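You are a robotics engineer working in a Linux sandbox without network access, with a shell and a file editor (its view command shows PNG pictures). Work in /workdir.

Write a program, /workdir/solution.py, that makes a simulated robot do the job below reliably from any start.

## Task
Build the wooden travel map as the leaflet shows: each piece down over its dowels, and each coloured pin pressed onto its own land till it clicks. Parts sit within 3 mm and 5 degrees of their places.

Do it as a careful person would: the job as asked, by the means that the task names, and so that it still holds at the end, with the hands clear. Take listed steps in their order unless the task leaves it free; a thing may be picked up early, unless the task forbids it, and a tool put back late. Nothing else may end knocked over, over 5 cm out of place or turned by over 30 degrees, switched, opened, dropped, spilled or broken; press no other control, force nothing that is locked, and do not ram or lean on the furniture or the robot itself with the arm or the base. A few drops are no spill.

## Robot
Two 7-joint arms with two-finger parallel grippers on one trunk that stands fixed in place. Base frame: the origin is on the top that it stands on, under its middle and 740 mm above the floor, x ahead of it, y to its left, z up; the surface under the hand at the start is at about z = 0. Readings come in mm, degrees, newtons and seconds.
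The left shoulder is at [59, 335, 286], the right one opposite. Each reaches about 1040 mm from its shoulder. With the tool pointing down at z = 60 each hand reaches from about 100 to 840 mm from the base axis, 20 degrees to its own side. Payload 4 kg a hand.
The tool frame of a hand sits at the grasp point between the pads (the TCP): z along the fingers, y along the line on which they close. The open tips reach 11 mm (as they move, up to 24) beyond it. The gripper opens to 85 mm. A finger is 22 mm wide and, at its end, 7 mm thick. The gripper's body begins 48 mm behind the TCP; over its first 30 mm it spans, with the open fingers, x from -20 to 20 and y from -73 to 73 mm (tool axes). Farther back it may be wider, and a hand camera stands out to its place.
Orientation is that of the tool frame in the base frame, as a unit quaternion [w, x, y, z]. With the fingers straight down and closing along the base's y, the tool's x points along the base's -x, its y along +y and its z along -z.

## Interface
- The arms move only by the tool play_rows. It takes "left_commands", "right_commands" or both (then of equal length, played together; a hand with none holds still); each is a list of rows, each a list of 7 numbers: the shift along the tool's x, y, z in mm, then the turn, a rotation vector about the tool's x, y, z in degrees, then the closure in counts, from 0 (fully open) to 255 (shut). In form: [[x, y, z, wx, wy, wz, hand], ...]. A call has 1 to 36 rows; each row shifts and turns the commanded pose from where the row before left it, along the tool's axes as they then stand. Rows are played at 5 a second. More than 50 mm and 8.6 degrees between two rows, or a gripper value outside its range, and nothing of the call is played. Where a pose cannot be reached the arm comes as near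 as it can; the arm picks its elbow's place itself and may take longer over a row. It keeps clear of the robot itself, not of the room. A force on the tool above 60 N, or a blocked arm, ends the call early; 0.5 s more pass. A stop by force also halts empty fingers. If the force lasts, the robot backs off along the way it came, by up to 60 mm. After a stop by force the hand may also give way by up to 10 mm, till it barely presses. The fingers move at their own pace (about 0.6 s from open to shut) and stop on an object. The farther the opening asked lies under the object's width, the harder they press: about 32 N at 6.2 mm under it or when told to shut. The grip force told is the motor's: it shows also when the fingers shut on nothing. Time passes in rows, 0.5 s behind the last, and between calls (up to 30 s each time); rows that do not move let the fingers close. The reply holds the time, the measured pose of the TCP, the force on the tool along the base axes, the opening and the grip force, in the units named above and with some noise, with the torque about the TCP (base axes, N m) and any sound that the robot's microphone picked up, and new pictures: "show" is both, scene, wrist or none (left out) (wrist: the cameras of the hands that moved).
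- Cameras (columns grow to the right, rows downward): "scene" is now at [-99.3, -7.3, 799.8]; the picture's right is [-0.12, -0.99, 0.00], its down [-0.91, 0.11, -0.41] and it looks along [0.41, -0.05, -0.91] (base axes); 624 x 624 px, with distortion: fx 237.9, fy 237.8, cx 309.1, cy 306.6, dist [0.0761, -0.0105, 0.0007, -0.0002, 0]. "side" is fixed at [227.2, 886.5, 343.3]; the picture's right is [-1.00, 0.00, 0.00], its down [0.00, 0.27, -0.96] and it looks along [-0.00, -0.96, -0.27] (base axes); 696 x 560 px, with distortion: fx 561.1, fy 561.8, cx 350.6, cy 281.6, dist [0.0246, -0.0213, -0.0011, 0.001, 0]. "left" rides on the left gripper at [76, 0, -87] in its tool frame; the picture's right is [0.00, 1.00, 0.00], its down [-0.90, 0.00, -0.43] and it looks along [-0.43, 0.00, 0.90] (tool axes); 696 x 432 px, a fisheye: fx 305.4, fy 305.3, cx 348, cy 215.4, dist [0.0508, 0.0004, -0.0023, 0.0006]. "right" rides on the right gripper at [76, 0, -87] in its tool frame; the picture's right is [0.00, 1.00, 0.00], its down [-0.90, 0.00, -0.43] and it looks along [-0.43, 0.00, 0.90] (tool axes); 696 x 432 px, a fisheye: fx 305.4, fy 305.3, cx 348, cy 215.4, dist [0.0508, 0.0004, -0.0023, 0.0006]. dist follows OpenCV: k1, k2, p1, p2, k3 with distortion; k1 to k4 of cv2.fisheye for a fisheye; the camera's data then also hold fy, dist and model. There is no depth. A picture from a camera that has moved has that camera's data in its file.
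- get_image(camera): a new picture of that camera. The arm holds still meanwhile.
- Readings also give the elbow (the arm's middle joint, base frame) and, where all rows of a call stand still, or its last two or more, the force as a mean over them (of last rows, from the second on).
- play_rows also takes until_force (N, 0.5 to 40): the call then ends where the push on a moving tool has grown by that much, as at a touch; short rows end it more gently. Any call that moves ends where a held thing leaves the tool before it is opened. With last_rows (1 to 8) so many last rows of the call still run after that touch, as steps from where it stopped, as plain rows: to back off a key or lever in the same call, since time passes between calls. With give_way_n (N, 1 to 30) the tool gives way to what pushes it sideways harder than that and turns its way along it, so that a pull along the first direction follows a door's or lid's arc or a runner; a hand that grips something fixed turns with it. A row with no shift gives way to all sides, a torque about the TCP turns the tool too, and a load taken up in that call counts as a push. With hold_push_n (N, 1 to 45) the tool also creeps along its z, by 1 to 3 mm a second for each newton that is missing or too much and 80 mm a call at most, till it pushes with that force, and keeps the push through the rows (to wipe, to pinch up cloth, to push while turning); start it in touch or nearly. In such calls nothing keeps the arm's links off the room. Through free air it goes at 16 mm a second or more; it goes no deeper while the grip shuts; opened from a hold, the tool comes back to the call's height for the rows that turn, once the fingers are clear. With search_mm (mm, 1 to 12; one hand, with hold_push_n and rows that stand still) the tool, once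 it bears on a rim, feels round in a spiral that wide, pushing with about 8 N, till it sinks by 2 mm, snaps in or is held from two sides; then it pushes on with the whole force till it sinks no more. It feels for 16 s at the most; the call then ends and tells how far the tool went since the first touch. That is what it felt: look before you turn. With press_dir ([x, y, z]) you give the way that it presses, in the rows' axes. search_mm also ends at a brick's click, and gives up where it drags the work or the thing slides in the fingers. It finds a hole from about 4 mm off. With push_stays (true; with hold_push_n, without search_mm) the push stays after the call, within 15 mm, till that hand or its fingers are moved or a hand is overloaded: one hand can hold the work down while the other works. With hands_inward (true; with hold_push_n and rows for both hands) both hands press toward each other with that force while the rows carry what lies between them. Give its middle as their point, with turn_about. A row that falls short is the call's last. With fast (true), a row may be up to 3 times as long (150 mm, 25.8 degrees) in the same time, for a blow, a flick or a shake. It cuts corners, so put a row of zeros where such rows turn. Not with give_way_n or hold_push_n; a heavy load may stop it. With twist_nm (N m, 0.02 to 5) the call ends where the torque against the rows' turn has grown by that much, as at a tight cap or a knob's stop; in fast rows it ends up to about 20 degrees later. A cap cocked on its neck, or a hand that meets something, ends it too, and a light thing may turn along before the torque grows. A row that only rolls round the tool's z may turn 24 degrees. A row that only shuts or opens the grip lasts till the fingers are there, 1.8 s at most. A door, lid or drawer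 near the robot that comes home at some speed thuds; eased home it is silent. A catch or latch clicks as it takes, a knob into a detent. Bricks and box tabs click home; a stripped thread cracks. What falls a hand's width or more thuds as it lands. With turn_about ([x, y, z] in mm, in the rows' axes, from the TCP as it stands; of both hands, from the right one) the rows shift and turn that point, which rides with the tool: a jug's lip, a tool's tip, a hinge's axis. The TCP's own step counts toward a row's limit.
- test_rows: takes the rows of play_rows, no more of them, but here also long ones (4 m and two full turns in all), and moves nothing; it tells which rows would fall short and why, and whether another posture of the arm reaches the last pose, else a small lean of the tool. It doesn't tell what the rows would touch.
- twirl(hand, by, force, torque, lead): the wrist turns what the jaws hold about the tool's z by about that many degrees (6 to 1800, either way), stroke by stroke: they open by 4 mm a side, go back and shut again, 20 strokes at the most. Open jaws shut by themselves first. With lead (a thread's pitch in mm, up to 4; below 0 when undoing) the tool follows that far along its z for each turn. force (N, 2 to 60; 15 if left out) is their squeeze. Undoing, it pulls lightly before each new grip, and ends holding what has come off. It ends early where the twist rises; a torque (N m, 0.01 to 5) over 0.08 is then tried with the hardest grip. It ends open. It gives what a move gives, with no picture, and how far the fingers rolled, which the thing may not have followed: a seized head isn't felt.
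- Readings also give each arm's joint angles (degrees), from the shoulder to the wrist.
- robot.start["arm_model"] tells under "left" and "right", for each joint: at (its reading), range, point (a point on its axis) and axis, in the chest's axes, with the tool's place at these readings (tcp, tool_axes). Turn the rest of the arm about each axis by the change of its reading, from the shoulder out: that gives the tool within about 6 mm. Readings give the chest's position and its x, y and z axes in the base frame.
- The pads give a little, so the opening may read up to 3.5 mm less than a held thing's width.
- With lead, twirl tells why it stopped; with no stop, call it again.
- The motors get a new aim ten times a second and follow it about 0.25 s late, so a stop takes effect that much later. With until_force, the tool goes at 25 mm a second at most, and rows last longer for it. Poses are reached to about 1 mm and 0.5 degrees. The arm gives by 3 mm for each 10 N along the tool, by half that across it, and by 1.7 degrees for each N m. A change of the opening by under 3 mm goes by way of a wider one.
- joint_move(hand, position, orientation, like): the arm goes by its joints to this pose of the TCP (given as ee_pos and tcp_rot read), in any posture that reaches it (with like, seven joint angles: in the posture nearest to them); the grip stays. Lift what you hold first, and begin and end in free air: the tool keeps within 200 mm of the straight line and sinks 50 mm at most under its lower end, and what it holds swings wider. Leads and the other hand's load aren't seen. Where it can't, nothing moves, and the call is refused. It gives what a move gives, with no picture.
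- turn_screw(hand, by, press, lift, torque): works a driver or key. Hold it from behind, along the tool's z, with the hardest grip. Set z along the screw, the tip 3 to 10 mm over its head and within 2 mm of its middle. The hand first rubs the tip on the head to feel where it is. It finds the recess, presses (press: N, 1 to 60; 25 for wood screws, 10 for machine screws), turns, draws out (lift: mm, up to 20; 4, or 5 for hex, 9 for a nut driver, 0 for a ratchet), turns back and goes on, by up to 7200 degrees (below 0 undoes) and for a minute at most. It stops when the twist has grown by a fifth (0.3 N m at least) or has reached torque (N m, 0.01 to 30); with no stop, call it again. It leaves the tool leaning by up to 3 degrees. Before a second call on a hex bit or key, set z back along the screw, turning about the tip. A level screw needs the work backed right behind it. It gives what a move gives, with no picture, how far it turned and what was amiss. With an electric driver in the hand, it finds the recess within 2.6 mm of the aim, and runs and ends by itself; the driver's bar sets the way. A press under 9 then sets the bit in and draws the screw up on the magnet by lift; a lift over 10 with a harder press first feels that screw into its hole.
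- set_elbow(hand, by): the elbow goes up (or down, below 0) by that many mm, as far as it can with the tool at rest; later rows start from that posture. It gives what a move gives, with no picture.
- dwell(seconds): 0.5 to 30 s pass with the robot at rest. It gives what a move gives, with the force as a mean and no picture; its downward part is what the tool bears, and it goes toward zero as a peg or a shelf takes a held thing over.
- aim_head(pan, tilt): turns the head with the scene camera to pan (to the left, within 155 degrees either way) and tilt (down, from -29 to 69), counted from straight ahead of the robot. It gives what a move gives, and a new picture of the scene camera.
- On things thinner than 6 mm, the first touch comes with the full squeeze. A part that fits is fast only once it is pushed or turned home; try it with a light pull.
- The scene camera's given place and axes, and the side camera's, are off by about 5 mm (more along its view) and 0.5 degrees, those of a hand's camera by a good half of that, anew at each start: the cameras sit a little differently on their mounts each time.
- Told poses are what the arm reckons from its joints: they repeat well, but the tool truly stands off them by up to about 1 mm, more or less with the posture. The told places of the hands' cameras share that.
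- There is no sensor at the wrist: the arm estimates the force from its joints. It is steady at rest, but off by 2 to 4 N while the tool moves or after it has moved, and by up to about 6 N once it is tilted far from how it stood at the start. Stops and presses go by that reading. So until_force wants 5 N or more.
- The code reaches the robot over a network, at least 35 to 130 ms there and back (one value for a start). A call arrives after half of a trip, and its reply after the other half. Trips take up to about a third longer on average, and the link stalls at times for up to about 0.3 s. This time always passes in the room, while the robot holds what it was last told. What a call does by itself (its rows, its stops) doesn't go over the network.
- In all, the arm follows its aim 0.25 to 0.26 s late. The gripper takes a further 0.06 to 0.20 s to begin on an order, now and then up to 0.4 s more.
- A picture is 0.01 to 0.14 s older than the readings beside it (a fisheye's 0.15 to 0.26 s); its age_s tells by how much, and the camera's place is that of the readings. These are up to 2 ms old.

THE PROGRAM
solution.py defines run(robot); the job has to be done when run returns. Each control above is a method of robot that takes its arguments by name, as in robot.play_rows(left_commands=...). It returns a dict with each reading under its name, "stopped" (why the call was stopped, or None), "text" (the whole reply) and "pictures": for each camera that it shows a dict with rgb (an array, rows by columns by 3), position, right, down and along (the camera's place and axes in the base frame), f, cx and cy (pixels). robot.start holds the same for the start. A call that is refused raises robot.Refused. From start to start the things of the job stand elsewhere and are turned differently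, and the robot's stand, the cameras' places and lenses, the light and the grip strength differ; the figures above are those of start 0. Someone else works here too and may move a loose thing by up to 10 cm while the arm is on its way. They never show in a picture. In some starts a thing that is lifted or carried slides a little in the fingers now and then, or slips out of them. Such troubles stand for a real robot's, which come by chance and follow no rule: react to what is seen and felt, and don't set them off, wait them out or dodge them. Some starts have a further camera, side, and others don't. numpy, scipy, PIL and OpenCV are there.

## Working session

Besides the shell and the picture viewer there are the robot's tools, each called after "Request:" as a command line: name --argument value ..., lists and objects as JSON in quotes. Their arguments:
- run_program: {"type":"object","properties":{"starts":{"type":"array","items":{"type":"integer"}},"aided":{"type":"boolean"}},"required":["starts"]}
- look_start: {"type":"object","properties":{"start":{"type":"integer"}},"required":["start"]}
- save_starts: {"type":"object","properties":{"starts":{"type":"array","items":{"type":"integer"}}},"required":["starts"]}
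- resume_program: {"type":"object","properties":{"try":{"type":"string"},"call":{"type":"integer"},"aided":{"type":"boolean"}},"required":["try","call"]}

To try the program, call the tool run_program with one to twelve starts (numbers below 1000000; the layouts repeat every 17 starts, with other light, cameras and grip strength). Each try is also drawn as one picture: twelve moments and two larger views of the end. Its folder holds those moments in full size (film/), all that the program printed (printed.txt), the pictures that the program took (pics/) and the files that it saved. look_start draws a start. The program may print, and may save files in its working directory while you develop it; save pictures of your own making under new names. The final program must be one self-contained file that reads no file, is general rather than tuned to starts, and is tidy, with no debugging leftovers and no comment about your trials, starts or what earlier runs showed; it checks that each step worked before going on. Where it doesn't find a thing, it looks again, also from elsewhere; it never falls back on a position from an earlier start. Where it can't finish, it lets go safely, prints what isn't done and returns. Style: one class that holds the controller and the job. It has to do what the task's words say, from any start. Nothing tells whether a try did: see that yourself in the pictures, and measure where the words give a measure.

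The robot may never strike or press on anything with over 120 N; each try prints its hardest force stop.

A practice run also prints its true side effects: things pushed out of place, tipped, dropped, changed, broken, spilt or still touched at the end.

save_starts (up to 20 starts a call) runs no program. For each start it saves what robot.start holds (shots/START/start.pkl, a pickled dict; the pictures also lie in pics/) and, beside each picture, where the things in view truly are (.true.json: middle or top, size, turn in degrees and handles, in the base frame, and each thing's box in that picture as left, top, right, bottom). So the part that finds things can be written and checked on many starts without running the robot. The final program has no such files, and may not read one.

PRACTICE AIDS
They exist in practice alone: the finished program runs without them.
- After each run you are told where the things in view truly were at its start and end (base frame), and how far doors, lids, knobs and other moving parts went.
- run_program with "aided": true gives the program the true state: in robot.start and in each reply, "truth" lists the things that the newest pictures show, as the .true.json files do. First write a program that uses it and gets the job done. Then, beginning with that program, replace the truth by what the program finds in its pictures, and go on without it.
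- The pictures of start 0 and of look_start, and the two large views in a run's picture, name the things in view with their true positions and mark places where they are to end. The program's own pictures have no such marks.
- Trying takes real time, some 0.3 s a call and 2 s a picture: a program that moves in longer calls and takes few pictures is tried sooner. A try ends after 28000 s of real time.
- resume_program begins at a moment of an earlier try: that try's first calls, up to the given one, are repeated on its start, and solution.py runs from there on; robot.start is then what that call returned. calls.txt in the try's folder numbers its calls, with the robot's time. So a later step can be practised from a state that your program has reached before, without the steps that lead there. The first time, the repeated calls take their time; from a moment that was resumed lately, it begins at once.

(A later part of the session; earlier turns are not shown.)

```bash
cd /workdir; python3 -c "
import pickle,json,glob
for s in range(17):
    d=pickle.load(open(f'shots/{s}/start.pkl','rb'))
    print('=====',s,d['left_ee_pos'],d['right_ee_pos'],d['head pan, tilt'],list(d['pictures']), d['chest position'], d['pictures']['scene']['position'], d['pictures']['scene']['f'], d['pictures']['left']['f'], d['pictures']['left']['rgb'].shape, d['pictures']['scene']['rgb'].shape)
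    T={}
    for f in glob.glob(f'shots/{s}/pics/*.true.json'):
        for t in json.load(open(f))['things']: T[t['name']]=t
    for n in sorted(T):
        t=T[n]; print('  ',n,t['centre'],t['size'],t['yaw'],t['tilt'],t['foot_top_z'], {k:v for k,v in t.items() if k not in ('name','centre','size','yaw','tilt','foot_top_z','box')} or '')
"
```

```text
===== 0 [420.3, 187.1, 257.5] [507.0, -196.8, 242.2] [-6.9, 65.8] ['scene', 'right', 'left', 'side'] [0.1, 0.1, 285.8] [-99.3  -7.3 799.8] 237.9 305.4 (432, 696, 3) (624, 624, 3)
   africa piece [315.0, 326.0, 15.0] [77.0, 105.0, 29.0] 77.0 0 [0.0, 29.0] 
   asia piece [467.0, 324.0, 15.0] [145.0, 107.0, 29.0] -97.0 0 [0.0, 29.0] 
   australia piece [432.0, -405.0, 15.0] [51.0, 45.0, 29.0] -79.0 0 [0.0, 29.0] 
   blue map pin [246.0, 1.0, 20.0] [19.0, 19.0, 28.0] 119.0 0 [6.0, 34.0] 
   compass rose [615.0, -320.0, 11.0] [56.0, 70.0, 21.0] -87.0 0 [0.0, 21.0] 
   europe piece [124.0, -62.0, 15.0] [71.0, 50.0, 29.0] 37.0 0 [0.0, 29.0] 
   green map pin [232.0, 135.0, 14.0] [19.0, 19.0, 28.0] -55.0 0 [0.0, 28.0] 
   greenland piece [184.0, -238.0, 15.0] [67.0, 42.0, 29.0] -93.0 0 [0.0, 29.0] 
   map board [422.0, -15.0, 12.0] [400.0, 240.0, 23.0] -90.0 0 [0.0, 23.0] 
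   north america piece [248.0, -421.0, 15.0] [124.0, 87.0, 29.0] -60.0 0 [0.0, 29.0] 
   orange map pin [283.0, -315.0, 14.0] [19.0, 19.0, 28.0] -4.0 0 [0.0, 28.0] 
   purple map pin [271.0, -186.0, 20.0] [19.0, 19.0, 28.0] -79.0 0 [6.0, 34.0] 
   red map pin [168.0, 233.0, 14.0] [19.0, 19.0, 28.0] 0.0 0 [0.0, 28.0] 
   south america piece [399.0, -281.0, 15.0] [53.0, 98.0, 29.0] -72.0 0 [0.0, 29.0] 
   white map pin [206.0, 280.0, 14.0] [19.0, 19.0, 28.0] 135.0 0 [0.0, 28.0] 
   yellow map pin [312.0, -271.0, 14.0] [19.0, 19.0, 28.0] -6.0 0 [0.0, 28.0] 
===== 1 [441.1, 130.0, 336.5] [497.4, -219.9, 306.9] [8.0, 65.6] ['scene', 'right', 'left', 'side'] [0.1, -0.0, 285.8] [-99.1   8.5 800. ] 269.4 305.4 (432, 696, 3) (624, 624, 3)
   africa piece [182.0, 444.0, 15.0] [77.0, 105.0, 29.0] 47.0 0 [0.0, 29.0] 
   asia piece [426.0, 399.0, 15.0] [145.0, 107.0, 29.0] 0.0 0 [0.0, 29.0] 
   australia piece [669.0, -416.0, 15.0] [51.0, 45.0, 29.0] 58.0 0 [0.0, 29.0] 
   blue map pin [145.0, -133.0, 14.0] [19.0, 19.0, 28.0] -34.0 0 [0.0, 28.0] 
   compass rose [558.0, -346.0, 11.0] [56.0, 70.0, 21.0] -46.0 0 [0.0, 21.0] 
   europe piece [143.0, 234.0, 15.0] [71.0, 50.0, 29.0] -75.0 0 [0.0, 29.0] 
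   green map pin [218.0, 214.0, 14.0] [19.0, 19.0, 28.0] 45.0 0 [0.0, 28.0] 
   greenland piece [427.0, -383.0, 15.0] [67.0, 42.0, 29.0] 142.0 0 [0.0, 29.0] 
   map board [427.0, -5.0, 12.0] [400.0, 240.0, 23.0] -90.0 0 [0.0, 23.0] 
   north america piece [217.0, -296.0, 15.0] [124.0, 87.0, 29.0] -139.0 0 [0.0, 29.0] 
   orange map pin [192.0, -186.0, 14.0] [19.0, 19.0, 28.0] 20.0 0 [0.0, 28.0] 
   purple map pin [162.0, -43.0, 14.0] [19.0, 19.0, 28.0] 92.0 0 [0.0, 28.0] 
   red map pin [579.0, 61.0, 14.0] [19.0, 19.0, 28.0] 176.0 0 [0.0, 28.0] 
   south america piece [348.0, -278.0, 15.0] [53.0, 98.0, 29.0] 178.0 0 [0.0, 29.0] 
   white map pin [444.0, 253.0, 14.0] [19.0, 19.0, 28.0] -39.0 0 [0.0, 28.0] 
   yellow map pin [161.0, 164.0, 14.0] [19.0, 19.0, 28.0] 143.0 0 [0.0, 28.0] 
===== 2 [448.8, 101.5, 248.8] [439.4, -319.9, 294.9] [1.7, 67.5] ['scene', 'right', 'left', 'side'] [-0.1, -0.0, 285.7] [-101.1    1.7  798. ] 276.0 305.4 (432, 696, 3) (624, 624, 3)
   africa piece [214.0, 427.0, 15.0] [77.0, 105.0, 29.0] 50.0 0 [0.0, 29.0] 
   asia piece [493.0, 351.0, 15.0] [145.0, 107.0, 29.0] 62.0 0 [0.0, 29.0] 
   australia piece [526.0, -418.0, 15.0] [51.0, 45.0, 29.0] -164.0 0 [0.0, 29.0] 
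   blue map pin [108.0, 112.0, 14.0] [19.0, 19.0, 28.0] 172.0 0 [0.0, 28.0] 
   compass rose [466.0, -314.0, 11.0] [56.0, 70.0, 21.0] -130.0 0 [0.0, 21.0] 
   europe piece [296.0, 316.0, 15.0] [71.0, 50.0, 29.0] 168.0 0 [0.0, 29.0] 
   green map pin [113.0, -46.0, 14.0] [19.0, 19.0, 28.0] 153.0 0 [0.0, 28.0] 
   greenland piece [333.0, -347.0, 15.0] [67.0, 42.0, 29.0] 52.0 0 [0.0, 29.0] 
   map board [413.0, 8.0, 12.0] [400.0, 240.0, 23.0] -88.0 0 [0.0, 23.0] 
   north america piece [76.0, -205.0, 15.0] [124.0, 87.0, 29.0] -98.0 0 [0.0, 29.0] 
   orange map pin [191.0, -52.0, 14.0] [19.0, 19.0, 28.0] -73.0 0 [0.0, 28.0] 
   purple map pin [415.0, -490.0, 14.0] [19.0, 19.0, 28.0] -42.0 0 [0.0, 28.0] 
   red map pin [571.0, -21.0, 14.0] [19.0, 19.0, 28.0] -58.0 0 [0.0, 28.0] 
   south america piece [349.0, -251.0, 15.0] [53.0, 98.0, 29.0] -92.0 0 [0.0, 29.0] 
   white map pin [192.0, -10.0, 14.0] [19.0, 19.0, 28.0] -136.0 0 [0.0, 28.0] 
   yellow map pin [132.0, 13.0, 14.0] [19.0, 19.0, 28.0] -140.0 0 [0.0, 28.0] 
===== 3 [446.0, 110.0, 299.0] [438.5, -320.9, 308.1] [-4.1, 58.8] ['scene', 'right', 'left', 'side'] [0.0, -0.1, 285.7] [-90.3  -5.1 807.7] 248.5 305.4 (432, 696, 3) (624, 624, 3)
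   africa piece [213.0, 348.0, 15.0] [77.0, 105.0, 29.0] 88.0 0 [0.0, 29.0] 
   asia piece [535.0, 310.0, 15.0] [145.0, 107.0, 29.0] 72.0 0 [0.0, 29.0] 
   australia piece [501.0, -516.0, 15.0] [51.0, 45.0, 29.0] -172.0 0 [0.0, 29.0] 
   blue map pin [153.0, 103.0, 14.0] [19.0, 19.0, 28.0] 170.0 0 [0.0, 28.0] 
   compass rose [599.0, -420.0, 11.0] [56.0, 70.0, 21.0] 89.0 0 [0.0, 21.0] 
   europe piece [144.0, 26.0, 15.0] [71.0, 50.0, 29.0] -54.0 0 [0.0, 29.0] 
   green map pin [294.0, 207.0, 14.0] [19.0, 19.0, 28.0] 50.0 0 [0.0, 28.0] 
   greenland piece [303.0, -520.0, 15.0] [67.0, 42.0, 29.0] 20.0 0 [0.0, 29.0] 
   map board [419.0, -26.0, 12.0] [400.0, 240.0, 23.0] -89.0 0 [0.0, 23.0] 
   north america piece [207.0, -363.0, 15.0] [124.0, 87.0, 29.0] 2.0 0 [0.0, 29.0] 
   orange map pin [168.0, -47.0, 14.0] [19.0, 19.0, 28.0] 44.0 0 [0.0, 28.0] 
   purple map pin [318.0, -300.0, 14.0] [19.0, 19.0, 28.0] -32.0 0 [0.0, 28.0] 
   red map pin [133.0, -120.0, 14.0] [19.0, 19.0, 28.0] 125.0 0 [0.0, 28.0] 
   south america piece [438.0, -326.0, 15.0] [53.0, 98.0, 29.0] -132.0 0 [0.0, 29.0] 
   white map pin [263.0, -5.0, 20.0] [19.0, 19.0, 28.0] 9.0 0 [6.0, 34.0] 
   yellow map pin [307.0, -347.0, 14.0] [19.0, 19.0, 28.0] -83.0 0 [0.0, 28.0] 
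===== 4 [509.8, 380.5, 270.1] [455.0, -63.7, 273.8] [5.2, 64.8] ['scene', 'right', 'left', 'side'] [0.0, -0.1, 286.0] [-97.8   5.6 800.9] 240.5 305.4 (432, 696, 3) (624, 624, 3)
   africa piece [265.0, 478.0, 15.0] [77.0, 105.0, 29.0] 46.0 0 [0.0, 29.0] 
   asia piece [440.0, 472.0, 15.0] [145.0, 107.0, 29.0] -72.0 0 [0.0, 29.0] 
   australia piece [547.0, -339.0, 15.0] [51.0, 45.0, 29.0] 128.0 0 [0.0, 29.0] 
   blue map pin [214.0, -110.0, 14.0] [19.0, 19.0, 28.0] 19.0 0 [0.0, 28.0] 
   compass rose [226.0, -202.0, 11.0] [56.0, 70.0, 21.0] -153.0 0 [0.0, 21.0] 
   europe piece [279.0, 362.0, 15.0] [71.0, 50.0, 29.0] -162.0 0 [0.0, 29.0] 
   green map pin [123.0, 87.0, 14.0] [19.0, 19.0, 28.0] -24.0 0 [0.0, 28.0] 
   greenland piece [502.0, -178.0, 15.0] [67.0, 42.0, 29.0] 124.0 0 [0.0, 29.0] 
   map board [405.0, 100.0, 12.0] [400.0, 240.0, 23.0] -92.0 0 [0.0, 23.0] 
   north america piece [348.0, -218.0, 15.0] [124.0, 87.0, 29.0] -178.0 0 [0.0, 29.0] 
   orange map pin [62.0, -112.0, 14.0] [19.0, 19.0, 28.0] 124.0 0 [0.0, 28.0] 
   purple map pin [129.0, -97.0, 14.0] [19.0, 19.0, 28.0] 118.0 0 [0.0, 28.0] 
   red map pin [140.0, 126.0, 14.0] [19.0, 19.0, 28.0] 11.0 0 [0.0, 28.0] 
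   south america piece [189.0, -351.0, 15.0] [53.0, 98.0, 29.0] -52.0 0 [0.0, 29.0] 
   white map pin [138.0, 45.0, 14.0] [19.0, 19.0, 28.0] 12.0 0 [0.0, 28.0] 
   yellow map pin [114.0, -29.0, 14.0] [19.0, 19.0, 28.0] -22.0 0 [0.0, 28.0] 
===== 5 [453.3, 299.2, 252.0] [453.0, -79.9, 324.1] [15.0, 63.4] ['scene', 'right', 'left', 'side'] [0.0, 0.1, 286.0] [-98.   16.6 802.3] 269.6 305.4 (432, 696, 3) (624, 624, 3)
   africa piece [189.0, 553.0, 15.0] [77.0, 105.0, 29.0] -80.0 0 [0.0, 29.0] 
   asia piece [558.0, 465.0, 15.0] [145.0, 107.0, 29.0] 64.0 0 [0.0, 29.0] 
   australia piece [491.0, -357.0, 15.0] [51.0, 45.0, 29.0] 150.0 0 [0.0, 29.0] 
   blue map pin [115.0, 169.0, 14.0] [19.0, 19.0, 28.0] 70.0 0 [0.0, 28.0] 
   compass rose [502.0, -194.0, 11.0] [56.0, 70.0, 21.0] -55.0 0 [0.0, 21.0] 
   europe piece [199.0, 440.0, 15.0] [71.0, 50.0, 29.0] 118.0 0 [0.0, 29.0] 
   green map pin [236.0, 333.0, 14.0] [19.0, 19.0, 28.0] -20.0 0 [0.0, 28.0] 
   greenland piece [394.0, -294.0, 15.0] [67.0, 42.0, 29.0] -4.0 0 [0.0, 29.0] 
   map board [437.0, 97.0, 12.0] [400.0, 240.0, 23.0] -81.0 0 [0.0, 23.0] 
   north america piece [277.0, -254.0, 15.0] [124.0, 87.0, 29.0] -92.0 0 [0.0, 29.0] 
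   orange map pin [169.0, 59.0, 14.0] [19.0, 19.0, 28.0] -131.0 0 [0.0, 28.0] 
   purple map pin [134.0, 1.0, 14.0] [19.0, 19.0, 28.0] 116.0 0 [0.0, 28.0] 
   red map pin [153.0, 109.0, 14.0] [19.0, 19.0, 28.0] 5.0 0 [0.0, 28.0] 
   south america piece [668.0, -203.0, 15.0] [53.0, 98.0, 29.0] 96.0 0 [0.0, 29.0] 
   white map pin [155.0, 193.0, 14.0] [19.0, 19.0, 28.0] 17.0 0 [0.0, 28.0] 
   yellow map pin [144.0, -173.0, 14.0] [19.0, 19.0, 28.0] -173.0 0 [0.0, 28.0] 
===== 6 [519.7, 363.5, 280.7] [376.0, -5.3, 240.0] [4.3, 63.8] ['scene', 'right', 'left', 'side'] [-0.0, 0.0, 285.8] [-96.4   4.8 801.9] 245.0 305.4 (432, 696, 3) (624, 624, 3)
   africa piece [221.0, 457.0, 15.0] [77.0, 105.0, 29.0] -1.0 0 [0.0, 29.0] 
   asia piece [453.0, 363.0, 15.0] [145.0, 107.0, 29.0] -19.0 0 [0.0, 29.0] 
   australia piece [237.0, -372.0, 15.0] [51.0, 45.0, 29.0] -95.0 0 [0.0, 29.0] 
   blue map pin [192.0, 295.0, 14.0] [19.0, 19.0, 28.0] -8.0 0 [0.0, 28.0] 
   compass rose [612.0, -204.0, 11.0] [56.0, 70.0, 21.0] -77.0 0 [0.0, 21.0] 
   europe piece [117.0, 235.0, 15.0] [71.0, 50.0, 29.0] -80.0 0 [0.0, 29.0] 
   green map pin [78.0, 101.0, 14.0] [19.0, 19.0, 28.0] 136.0 0 [0.0, 28.0] 
   greenland piece [480.0, -388.0, 15.0] [67.0, 42.0, 29.0] -152.0 0 [0.0, 29.0] 
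   map board [390.0, 60.0, 12.0] [400.0, 240.0, 23.0] -82.0 0 [0.0, 23.0] 
   north america piece [32.0, -148.0, 15.0] [124.0, 87.0, 29.0] -32.0 0 [0.0, 29.0] 
   orange map pin [302.0, 322.0, 14.0] [19.0, 19.0, 28.0] -154.0 0 [0.0, 28.0] 
   purple map pin [144.0, 9.0, 14.0] [19.0, 19.0, 28.0] 111.0 0 [0.0, 28.0] 
   red map pin [13.0, 239.0, 14.0] [19.0, 19.0, 28.0] 28.0 0 [0.0, 28.0] 
   south america piece [244.0, -242.0, 15.0] [53.0, 98.0, 29.0] -143.0 0 [0.0, 29.0] 
   white map pin [145.0, -32.0, 14.0] [19.0, 19.0, 28.0] 115.0 0 [0.0, 28.0] 
   yellow map pin [144.0, 64.0, 14.0] [19.0, 19.0, 28.0] 74.0 0 [0.0, 28.0] 
===== 7 [522.7, 345.3, 289.9] [445.6, -111.2, 275.3] [6.4, 60.8] ['scene', 'right', 'left', 'side'] [-0.1, -0.1, 285.8] [-92.9   7.6 805.4] 250.0 305.4 (432, 696, 3) (624, 624, 3)
   africa piece [320.0, 411.0, 15.0] [77.0, 105.0, 29.0] 46.0 0 [0.0, 29.0] 
   asia piece [583.0, 457.0, 15.0] [145.0, 107.0, 29.0] 21.0 0 [0.0, 29.0] 
   australia piece [459.0, -147.0, 15.0] [51.0, 45.0, 29.0] 91.0 0 [0.0, 29.0] 
   blue map pin [181.0, 60.0, 14.0] [19.0, 19.0, 28.0] -132.0 0 [0.0, 28.0] 
   compass rose [619.0, -203.0, 11.0] [56.0, 70.0, 21.0] -75.0 0 [0.0, 21.0] 
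   europe piece [172.0, 136.0, 15.0] [71.0, 50.0, 29.0] -144.0 0 [0.0, 29.0] 
   green map pin [182.0, 458.0, 14.0] [19.0, 19.0, 28.0] -8.0 0 [0.0, 28.0] 
   greenland piece [503.0, -382.0, 15.0] [67.0, 42.0, 29.0] 168.0 0 [0.0, 29.0] 
   map board [426.0, 116.0, 12.0] [400.0, 240.0, 23.0] -87.0 0 [0.0, 23.0] 
   north america piece [295.0, -235.0, 15.0] [124.0, 87.0, 29.0] -161.0 0 [0.0, 29.0] 
   orange map pin [163.0, 216.0, 14.0] [19.0, 19.0, 28.0] 143.0 0 [0.0, 28.0] 
   purple map pin [244.0, -141.0, 14.0] [19.0, 19.0, 28.0] -6.0 0 [0.0, 28.0] 
   red map pin [100.0, 4.0, 14.0] [19.0, 19.0, 28.0] -63.0 0 [0.0, 28.0] 
   south america piece [439.0, -260.0, 15.0] [53.0, 98.0, 29.0] -71.0 0 [0.0, 29.0] 
   white map pin [141.0, 296.0, 14.0] [19.0, 19.0, 28.0] -83.0 0 [0.0, 28.0] 
   yellow map pin [203.0, -39.0, 14.0] [19.0, 19.0, 28.0] 17.0 0 [0.0, 28.0] 
===== 8 [464.9, 283.1, 277.3] [372.2, -48.8, 288.4] [10.2, 68.1] ['scene', 'right', 'left', 'side'] [-0.1, -0.1, 285.7] [-102.9   10.2  797.3] 249.8 305.4 (432, 696, 3) (624, 624, 3)
   africa piece [166.0, 488.0, 15.0] [77.0, 105.0, 29.0] -117.0 0 [0.0, 29.0] 
   asia piece [372.0, 529.0, 15.0] [145.0, 107.0, 29.0] 48.0 0 [0.0, 29.0] 
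   australia piece [333.0, -366.0, 15.0] [51.0, 45.0, 29.0] 13.0 0 [0.0, 29.0] 
   blue map pin [264.0, -98.0, 14.0] [19.0, 19.0, 28.0] 170.0 0 [0.0, 28.0] 
   compass rose [521.0, -216.0, 11.0] [56.0, 70.0, 21.0] 20.0 0 [0.0, 21.0] 
   europe piece [224.0, 384.0, 15.0] [71.0, 50.0, 29.0] 6.0 0 [0.0, 29.0] 
   green map pin [193.0, 176.0, 14.0] [19.0, 19.0, 28.0] -125.0 0 [0.0, 28.0] 
   greenland piece [417.0, -248.0, 15.0] [67.0, 42.0, 29.0] 40.0 0 [0.0, 29.0] 
   map board [432.0, 88.0, 12.0] [400.0, 240.0, 23.0] -92.0 0 [0.0, 23.0] 
   north america piece [176.0, -211.0, 15.0] [124.0, 87.0, 29.0] -65.0 0 [0.0, 29.0] 
   orange map pin [314.0, 325.0, 14.0] [19.0, 19.0, 28.0] 37.0 0 [0.0, 28.0] 
   purple map pin [276.0, -139.0, 14.0] [19.0, 19.0, 28.0] -166.0 0 [0.0, 28.0] 
   red map pin [397.0, 362.0, 14.0] [19.0, 19.0, 28.0] 104.0 0 [0.0, 28.0] 
   south america piece [156.0, -1.0, 15.0] [53.0, 98.0, 29.0] 125.0 0 [0.0, 29.0] 
   white map pin [114.0, 174.0, 14.0] [19.0, 19.0, 28.0] -111.0 0 [0.0, 28.0] 
   yellow map pin [147.0, 104.0, 14.0] [19.0, 19.0, 28.0] 58.0 0 [0.0, 28.0] 
===== 9 [375.8, 12.0, 274.9] [452.6, -433.0, 288.7] [-14.0, 66.2] ['scene', 'right', 'left', 'side'] [0.0, 0.1, 285.9] [-101.2  -14.8  799.3] 297.0 305.4 (432, 696, 3) (624, 624, 3)
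   africa piece [366.0, 197.0, 15.0] [77.0, 105.0, 29.0] -170.0 0 [0.0, 29.0] 
   asia piece [625.0, 276.0, 15.0] [145.0, 107.0, 29.0] -16.0 0 [0.0, 29.0] 
   australia piece [476.0, -483.0, 15.0] [51.0, 45.0, 29.0] 117.0 0 [0.0, 29.0] 
   blue map pin [570.0, -177.0, 14.0] [19.0, 19.0, 28.0] -87.0 0 [0.0, 28.0] 
   compass rose [565.0, -425.0, 11.0] [56.0, 70.0, 21.0] 180.0 0 [0.0, 21.0] 
   europe piece [486.0, 240.0, 15.0] [71.0, 50.0, 29.0] 75.0 0 [0.0, 29.0] 
   green map pin [196.0, 228.0, 14.0] [19.0, 19.0, 28.0] 64.0 0 [0.0, 28.0] 
   greenland piece [312.0, -487.0, 15.0] [67.0, 42.0, 29.0] 82.0 0 [0.0, 29.0] 
   map board [417.0, -123.0, 12.0] [400.0, 240.0, 23.0] -89.0 0 [0.0, 23.0] 
   north america piece [159.0, -448.0, 15.0] [124.0, 87.0, 29.0] -72.0 0 [0.0, 29.0] 
   orange map pin [569.0, -28.0, 14.0] [19.0, 19.0, 28.0] 46.0 0 [0.0, 28.0] 
   purple map pin [245.0, 21.0, 20.0] [19.0, 19.0, 28.0] -65.0 0 [6.0, 34.0] 
   red map pin [155.0, -308.0, 14.0] [19.0, 19.0, 28.0] -134.0 0 [0.0, 28.0] 
   south america piece [471.0, -382.0, 15.0] [53.0, 98.0, 29.0] -90.0 0 [0.0, 29.0] 
   white map pin [203.0, -285.0, 14.0] [19.0, 19.0, 28.0] 157.0 0 [0.0, 28.0] 
   yellow map pin [166.0, -4.0, 14.0] [19.0, 19.0, 28.0] 107.0 0 [0.0, 28.0] 
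===== 10 [411.7, 205.5, 338.4] [434.0, -151.7, 251.5] [-0.6, 60.3] ['scene', 'right', 'left', 'side'] [0.0, -0.0, 285.8] [-9.200e+01 -8.000e-01  8.059e+02] 263.5 305.4 (432, 696, 3) (624, 624, 3)
   africa piece [177.0, 423.0, 15.0] [77.0, 105.0, 29.0] -180.0 0 [0.0, 29.0] 
   asia piece [473.0, 407.0, 15.0] [145.0, 107.0, 29.0] 65.0 0 [0.0, 29.0] 
   australia piece [375.0, -272.0, 15.0] [51.0, 45.0, 29.0] -105.0 0 [0.0, 29.0] 
   blue map pin [298.0, 245.0, 14.0] [19.0, 19.0, 28.0] -139.0 0 [0.0, 28.0] 
   compass rose [496.0, -328.0, 11.0] [56.0, 70.0, 21.0] -175.0 0 [0.0, 21.0] 
   europe piece [136.0, 62.0, 15.0] [71.0, 50.0, 29.0] 66.0 0 [0.0, 29.0] 
   green map pin [343.0, 289.0, 14.0] [19.0, 19.0, 28.0] 33.0 0 [0.0, 28.0] 
   greenland piece [325.0, -357.0, 15.0] [67.0, 42.0, 29.0] -75.0 0 [0.0, 29.0] 
   map board [425.0, 0.0, 12.0] [400.0, 240.0, 23.0] -90.0 0 [0.0, 23.0] 
   north america piece [189.0, -283.0, 15.0] [124.0, 87.0, 29.0] 2.0 0 [0.0, 29.0] 
   orange map pin [147.0, -93.0, 14.0] [19.0, 19.0, 28.0] -54.0 0 [0.0, 28.0] 
   purple map pin [242.0, -194.0, 14.0] [19.0, 19.0, 28.0] 13.0 0 [0.0, 28.0] 
   red map pin [255.0, -146.0, 20.0] [19.0, 19.0, 28.0] 86.0 0 [6.0, 34.0] 
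   south america piece [456.0, -496.0, 15.0] [53.0, 98.0, 29.0] 50.0 0 [0.0, 29.0] 
   white map pin [282.0, 150.0, 9.0] [19.0, 19.0, 28.0] 76.0 83 [-6.0, 23.0] 
   yellow map pin [218.0, 91.0, 9.0] [19.0, 19.0, 28.0] 96.0 84 [-6.0, 24.0] 
===== 11 [453.6, 299.0, 319.2] [448.2, -103.8, 323.6] [9.3, 60.7] ['scene', 'right', 'left', 'side'] [0.0, -0.1, 285.6] [-93.3  10.9 805.5] 256.9 305.4 (432, 696, 3) (624, 624, 3)
   africa piece [281.0, 559.0, 15.0] [77.0, 105.0, 29.0] 152.0 0 [0.0, 29.0] 
   asia piece [513.0, 441.0, 15.0] [145.0, 107.0, 29.0] 175.0 0 [0.0, 29.0] 
   australia piece [341.0, -399.0, 15.0] [51.0, 45.0, 29.0] -163.0 0 [0.0, 29.0] 
   blue map pin [288.0, 71.0, 20.0] [19.0, 19.0, 28.0] 69.0 0 [6.0, 34.0] 
   compass rose [627.0, -221.0, 11.0] [56.0, 70.0, 21.0] -86.0 0 [0.0, 21.0] 
   europe piece [132.0, 46.0, 15.0] [71.0, 50.0, 29.0] 65.0 0 [0.0, 29.0] 
   green map pin [267.0, -33.0, 20.0] [19.0, 19.0, 28.0] -54.0 0 [6.0, 34.0] 
   greenland piece [561.0, -312.0, 15.0] [67.0, 42.0, 29.0] 59.0 0 [0.0, 29.0] 
   map board [451.0, 131.0, 12.0] [400.0, 240.0, 23.0] 87.0 0 [0.0, 23.0] 
   north america piece [112.0, -178.0, 15.0] [124.0, 87.0, 29.0] 26.0 0 [0.0, 29.0] 
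   orange map pin [278.0, 386.0, 14.0] [19.0, 19.0, 28.0] -57.0 0 [0.0, 28.0] 
   purple map pin [445.0, -106.0, 14.0] [19.0, 19.0, 28.0] 122.0 0 [0.0, 28.0] 
   red map pin [305.0, 461.0, 14.0] [19.0, 19.0, 28.0] -61.0 0 [0.0, 28.0] 
   south america piece [403.0, -174.0, 15.0] [53.0, 98.0, 29.0] 102.0 0 [0.0, 29.0] 
   white map pin [205.0, 228.0, 14.0] [19.0, 19.0, 28.0] 128.0 0 [0.0, 28.0] 
   yellow map pin [231.0, 81.0, 14.0] [19.0, 19.0, 28.0] -160.0 0 [0.0, 28.0] 
===== 12 [446.5, 112.2, 284.5] [372.8, -269.0, 332.4] [5.8, 65.9] ['scene', 'right', 'left', 'side'] [0.1, -0.1, 285.8] [-99.2   6.2 799.6] 300.6 305.4 (432, 696, 3) (624, 624, 3)
   africa piece [127.0, 464.0, 15.0] [77.0, 105.0, 29.0] -45.0 0 [0.0, 29.0] 
   asia piece [483.0, 400.0, 15.0] [145.0, 107.0, 29.0] -178.0 0 [0.0, 29.0] 
   australia piece [352.0, -361.0, 15.0] [51.0, 45.0, 29.0] 81.0 0 [0.0, 29.0] 
   blue map pin [279.0, -242.0, 14.0] [19.0, 19.0, 28.0] 66.0 0 [0.0, 28.0] 
   compass rose [602.0, -360.0, 11.0] [56.0, 70.0, 21.0] -160.0 0 [0.0, 21.0] 
   europe piece [225.0, 243.0, 15.0] [71.0, 50.0, 29.0] -87.0 0 [0.0, 29.0] 
   green map pin [207.0, 310.0, 14.0] [19.0, 19.0, 28.0] -141.0 0 [0.0, 28.0] 
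   greenland piece [133.0, -211.0, 15.0] [67.0, 42.0, 29.0] -152.0 0 [0.0, 29.0] 
   map board [406.0, 102.0, 12.0] [400.0, 240.0, 23.0] -90.0 0 [0.0, 23.0] 
   north america piece [383.0, -240.0, 15.0] [124.0, 87.0, 29.0] 26.0 0 [0.0, 29.0] 
   orange map pin [250.0, 116.0, 14.0] [19.0, 19.0, 28.0] -81.0 0 [0.0, 28.0] 
   purple map pin [454.0, -385.0, 14.0] [19.0, 19.0, 28.0] -173.0 0 [0.0, 28.0] 
   red map pin [267.0, -178.0, 14.0] [19.0, 19.0, 28.0] 78.0 0 [0.0, 28.0] 
   south america piece [245.0, -401.0, 15.0] [53.0, 98.0, 29.0] -126.0 0 [0.0, 29.0] 
   white map pin [109.0, 184.0, 14.0] [19.0, 19.0, 28.0] 114.0 0 [0.0, 28.0] 
   yellow map pin [82.0, 34.0, 14.0] [19.0, 19.0, 28.0] -21.0 0 [0.0, 28.0] 
===== 13 [445.2, 312.7, 333.5] [375.5, -26.4, 299.7] [11.3, 62.8] ['scene', 'right', 'left', 'side'] [-0.2, 0.1, 285.9] [-96.2  12.7 803.1] 230.7 305.4 (432, 696, 3) (624, 624, 3)
   africa piece [205.0, 537.0, 15.0] [77.0, 105.0, 29.0] 71.0 0 [0.0, 29.0] 
   asia piece [396.0, 452.0, 15.0] [145.0, 107.0, 29.0] 65.0 0 [0.0, 29.0] 
   australia piece [244.0, -340.0, 15.0] [51.0, 45.0, 29.0] -3.0 0 [0.0, 29.0] 
   blue map pin [142.0, -65.0, 14.0] [19.0, 19.0, 28.0] 105.0 0 [0.0, 28.0] 
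   compass rose [578.0, -370.0, 11.0] [56.0, 70.0, 21.0] -73.0 0 [0.0, 21.0] 
   europe piece [174.0, 305.0, 15.0] [71.0, 50.0, 29.0] -33.0 0 [0.0, 29.0] 
   green map pin [146.0, 3.0, 14.0] [19.0, 19.0, 28.0] 160.0 0 [0.0, 28.0] 
   greenland piece [262.0, -225.0, 15.0] [67.0, 42.0, 29.0] 89.0 0 [0.0, 29.0] 
   map board [360.0, 54.0, 12.0] [400.0, 240.0, 23.0] -89.0 0 [0.0, 23.0] 
   north america piece [361.0, -331.0, 15.0] [124.0, 87.0, 29.0] -82.0 0 [0.0, 29.0] 
   orange map pin [136.0, -251.0, 14.0] [19.0, 19.0, 28.0] -31.0 0 [0.0, 28.0] 
   purple map pin [70.0, 75.0, 14.0] [19.0, 19.0, 28.0] -139.0 0 [0.0, 28.0] 
   red map pin [183.0, 163.0, 20.0] [19.0, 19.0, 28.0] -162.0 0 [6.0, 34.0] 
   south america piece [618.0, -177.0, 15.0] [53.0, 98.0, 29.0] 161.0 0 [0.0, 29.0] 
   white map pin [129.0, 140.0, 14.0] [19.0, 19.0, 28.0] 169.0 0 [0.0, 28.0] 
   yellow map pin [143.0, 58.0, 14.0] [19.0, 19.0, 28.0] 161.0 0 [0.0, 28.0] 
===== 14 [492.3, 388.5, 243.9] [363.7, -97.1, 338.5] [9.1, 65.5] ['scene', 'right', 'left', 'side'] [0.1, -0.1, 285.8] [-99.3   9.8 800.1] 301.4 305.4 (432, 696, 3) (624, 624, 3)
   africa piece [322.0, 537.0, 15.0] [77.0, 105.0, 29.0] 21.0 0 [0.0, 29.0] 
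   asia piece [499.0, 562.0, 15.0] [145.0, 107.0, 29.0] -113.0 0 [0.0, 29.0] 
   australia piece [184.0, -191.0, 15.0] [51.0, 45.0, 29.0] -178.0 0 [0.0, 29.0] 
   blue map pin [129.0, 138.0, 14.0] [19.0, 19.0, 28.0] -124.0 0 [0.0, 28.0] 
   compass rose [396.0, -109.0, 11.0] [56.0, 70.0, 21.0] -69.0 0 [0.0, 21.0] 
   europe piece [167.0, 417.0, 15.0] [71.0, 50.0, 29.0] -76.0 0 [0.0, 29.0] 
   green map pin [454.0, 388.0, 14.0] [19.0, 19.0, 28.0] 40.0 0 [0.0, 28.0] 
   greenland piece [455.0, -371.0, 15.0] [67.0, 42.0, 29.0] 68.0 0 [0.0, 29.0] 
   map board [376.0, 151.0, 12.0] [400.0, 240.0, 23.0] -90.0 0 [0.0, 23.0] 
   north america piece [57.0, -183.0, 15.0] [124.0, 87.0, 29.0] -97.0 0 [0.0, 29.0] 
   orange map pin [409.0, 390.0, 14.0] [19.0, 19.0, 28.0] -42.0 0 [0.0, 28.0] 
   purple map pin [227.0, -116.0, 14.0] [19.0, 19.0, 28.0] -42.0 0 [0.0, 28.0] 
   red map pin [306.0, -113.0, 14.0] [19.0, 19.0, 28.0] 116.0 0 [0.0, 28.0] 
   south america piece [551.0, -261.0, 15.0] [53.0, 98.0, 29.0] -6.0 0 [0.0, 29.0] 
   white map pin [83.0, 8.0, 14.0] [19.0, 19.0, 28.0] 4.0 0 [0.0, 28.0] 
   yellow map pin [89.0, 222.0, 14.0] [19.0, 19.0, 28.0] 44.0 0 [0.0, 28.0] 
===== 15 [588.0, 11.7, 245.4] [484.8, -388.4, 334.0] [-14.8, 59.8] ['scene', 'right', 'left', 'side'] [-0.1, -0.1, 285.8] [-93.6 -17.6 806.6] 225.7 305.4 (432, 696, 3) (624, 624, 3)
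   africa piece [307.0, 245.0, 15.0] [77.0, 105.0, 29.0] 9.0 0 [0.0, 29.0] 
   asia piece [545.0, 201.0, 15.0] [145.0, 107.0, 29.0] -81.0 0 [0.0, 29.0] 
   australia piece [591.0, -560.0, 15.0] [51.0, 45.0, 29.0] 40.0 0 [0.0, 29.0] 
   blue map pin [162.0, -4.0, 14.0] [19.0, 19.0, 28.0] -169.0 0 [0.0, 28.0] 
   compass rose [556.0, -465.0, 11.0] [56.0, 70.0, 21.0] -37.0 0 [0.0, 21.0] 
   europe piece [144.0, -110.0, 15.0] [71.0, 50.0, 29.0] 124.0 0 [0.0, 29.0] 
   green map pin [210.0, 218.0, 14.0] [19.0, 19.0, 28.0] 100.0 0 [0.0, 28.0] 
   greenland piece [374.0, -512.0, 15.0] [67.0, 42.0, 29.0] 102.0 0 [0.0, 29.0] 
   map board [424.0, -100.0, 12.0] [400.0, 240.0, 23.0] -91.0 0 [0.0, 23.0] 
   north america piece [260.0, -456.0, 15.0] [124.0, 87.0, 29.0] -59.0 0 [0.0, 29.0] 
   orange map pin [172.0, 77.0, 14.0] [19.0, 19.0, 28.0] 21.0 0 [0.0, 28.0] 
   purple map pin [245.0, -315.0, 14.0] [19.0, 19.0, 28.0] 89.0 0 [0.0, 28.0] 
   red map pin [165.0, 128.0, 14.0] [19.0, 19.0, 28.0] 79.0 0 [0.0, 28.0] 
   south america piece [427.0, -417.0, 15.0] [53.0, 98.0, 29.0] -77.0 0 [0.0, 29.0] 
   white map pin [415.0, 134.0, 14.0] [19.0, 19.0, 28.0] -64.0 0 [0.0, 28.0] 
   yellow map pin [176.0, -261.0, 14.0] [19.0, 19.0, 28.0] -16.0 0 [0.0, 28.0] 
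===== 16 [477.3, 260.1, 273.2] [442.6, -125.1, 322.9] [7.6, 68.8] ['scene', 'right', 'left', 'side'] [0.0, 0.1, 285.9] [-103.3    7.6  796.7] 226.5 305.4 (432, 696, 3) (624, 624, 3)
   africa piece [382.0, 494.0, 15.0] [77.0, 105.0, 29.0] -63.0 0 [0.0, 29.0] 
   asia piece [519.0, 293.0, 15.0] [145.0, 107.0, 29.0] 9.0 0 [0.0, 29.0] 
   australia piece [539.0, -344.0, 15.0] [51.0, 45.0, 29.0] -32.0 0 [0.0, 29.0] 
   blue map pin [153.0, -5.0, 14.0] [19.0, 19.0, 28.0] -169.0 0 [0.0, 28.0] 
   compass rose [539.0, -252.0, 11.0] [56.0, 70.0, 21.0] -85.0 0 [0.0, 21.0] 
   europe piece [139.0, 217.0, 15.0] [71.0, 50.0, 29.0] 72.0 0 [0.0, 29.0] 
   green map pin [219.0, 271.0, 14.0] [19.0, 19.0, 28.0] 136.0 0 [0.0, 28.0] 
   greenland piece [366.0, -349.0, 15.0] [67.0, 42.0, 29.0] -160.0 0 [0.0, 29.0] 
   map board [425.0, 0.0, 12.0] [400.0, 240.0, 23.0] -90.0 0 [0.0, 23.0] 
   north america piece [200.0, -247.0, 15.0] [124.0, 87.0, 29.0] -123.0 0 [0.0, 29.0] 
   orange map pin [570.0, -34.0, 14.0] [19.0, 19.0, 28.0] 85.0 0 [0.0, 28.0] 
   purple map pin [108.0, 35.0, 14.0] [19.0, 19.0, 28.0] -71.0 0 [0.0, 28.0] 
   red map pin [258.0, 172.0, 20.0] [19.0, 19.0, 28.0] 175.0 0 [6.0, 34.0] 
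   south america piece [670.0, -319.0, 15.0] [53.0, 98.0, 29.0] 50.0 0 [0.0, 29.0] 
   white map pin [216.0, 74.0, 20.0] [19.0, 19.0, 28.0] 27.0 0 [6.0, 34.0] 
   yellow map pin [154.0, 40.0, 14.0] [19.0, 19.0, 28.0] 3.0 0 [0.0, 28.0] 
```

```bash
cd /workdir; python3 -c "
import cv2,numpy as np
ims=[]
for s in range(17):
    im=cv2.imread(f'shots/{s}/pics/000_scene.png')
    h,w=im.shape[:2]
    c=im[int(h*.18):int(h*.66),int(w*.2):int(w*.8)]
    c=cv2.resize(c,(600,480),interpolation=cv2.INTER_CUBIC)
    cv2.putText(c,str(s),(10,30),0,1,(0,255,255),2)
    ims.append(c)
ims.append(ims[0]*0)
for k in range(3):
    a=ims[k*6:k*6+6]
    cv2.imwrite(f'/tmp/m{k}.png',np.vstack([np.hstack(a[:3]),np.hstack(a[3:])]))
"
```

```text
(no output)
```

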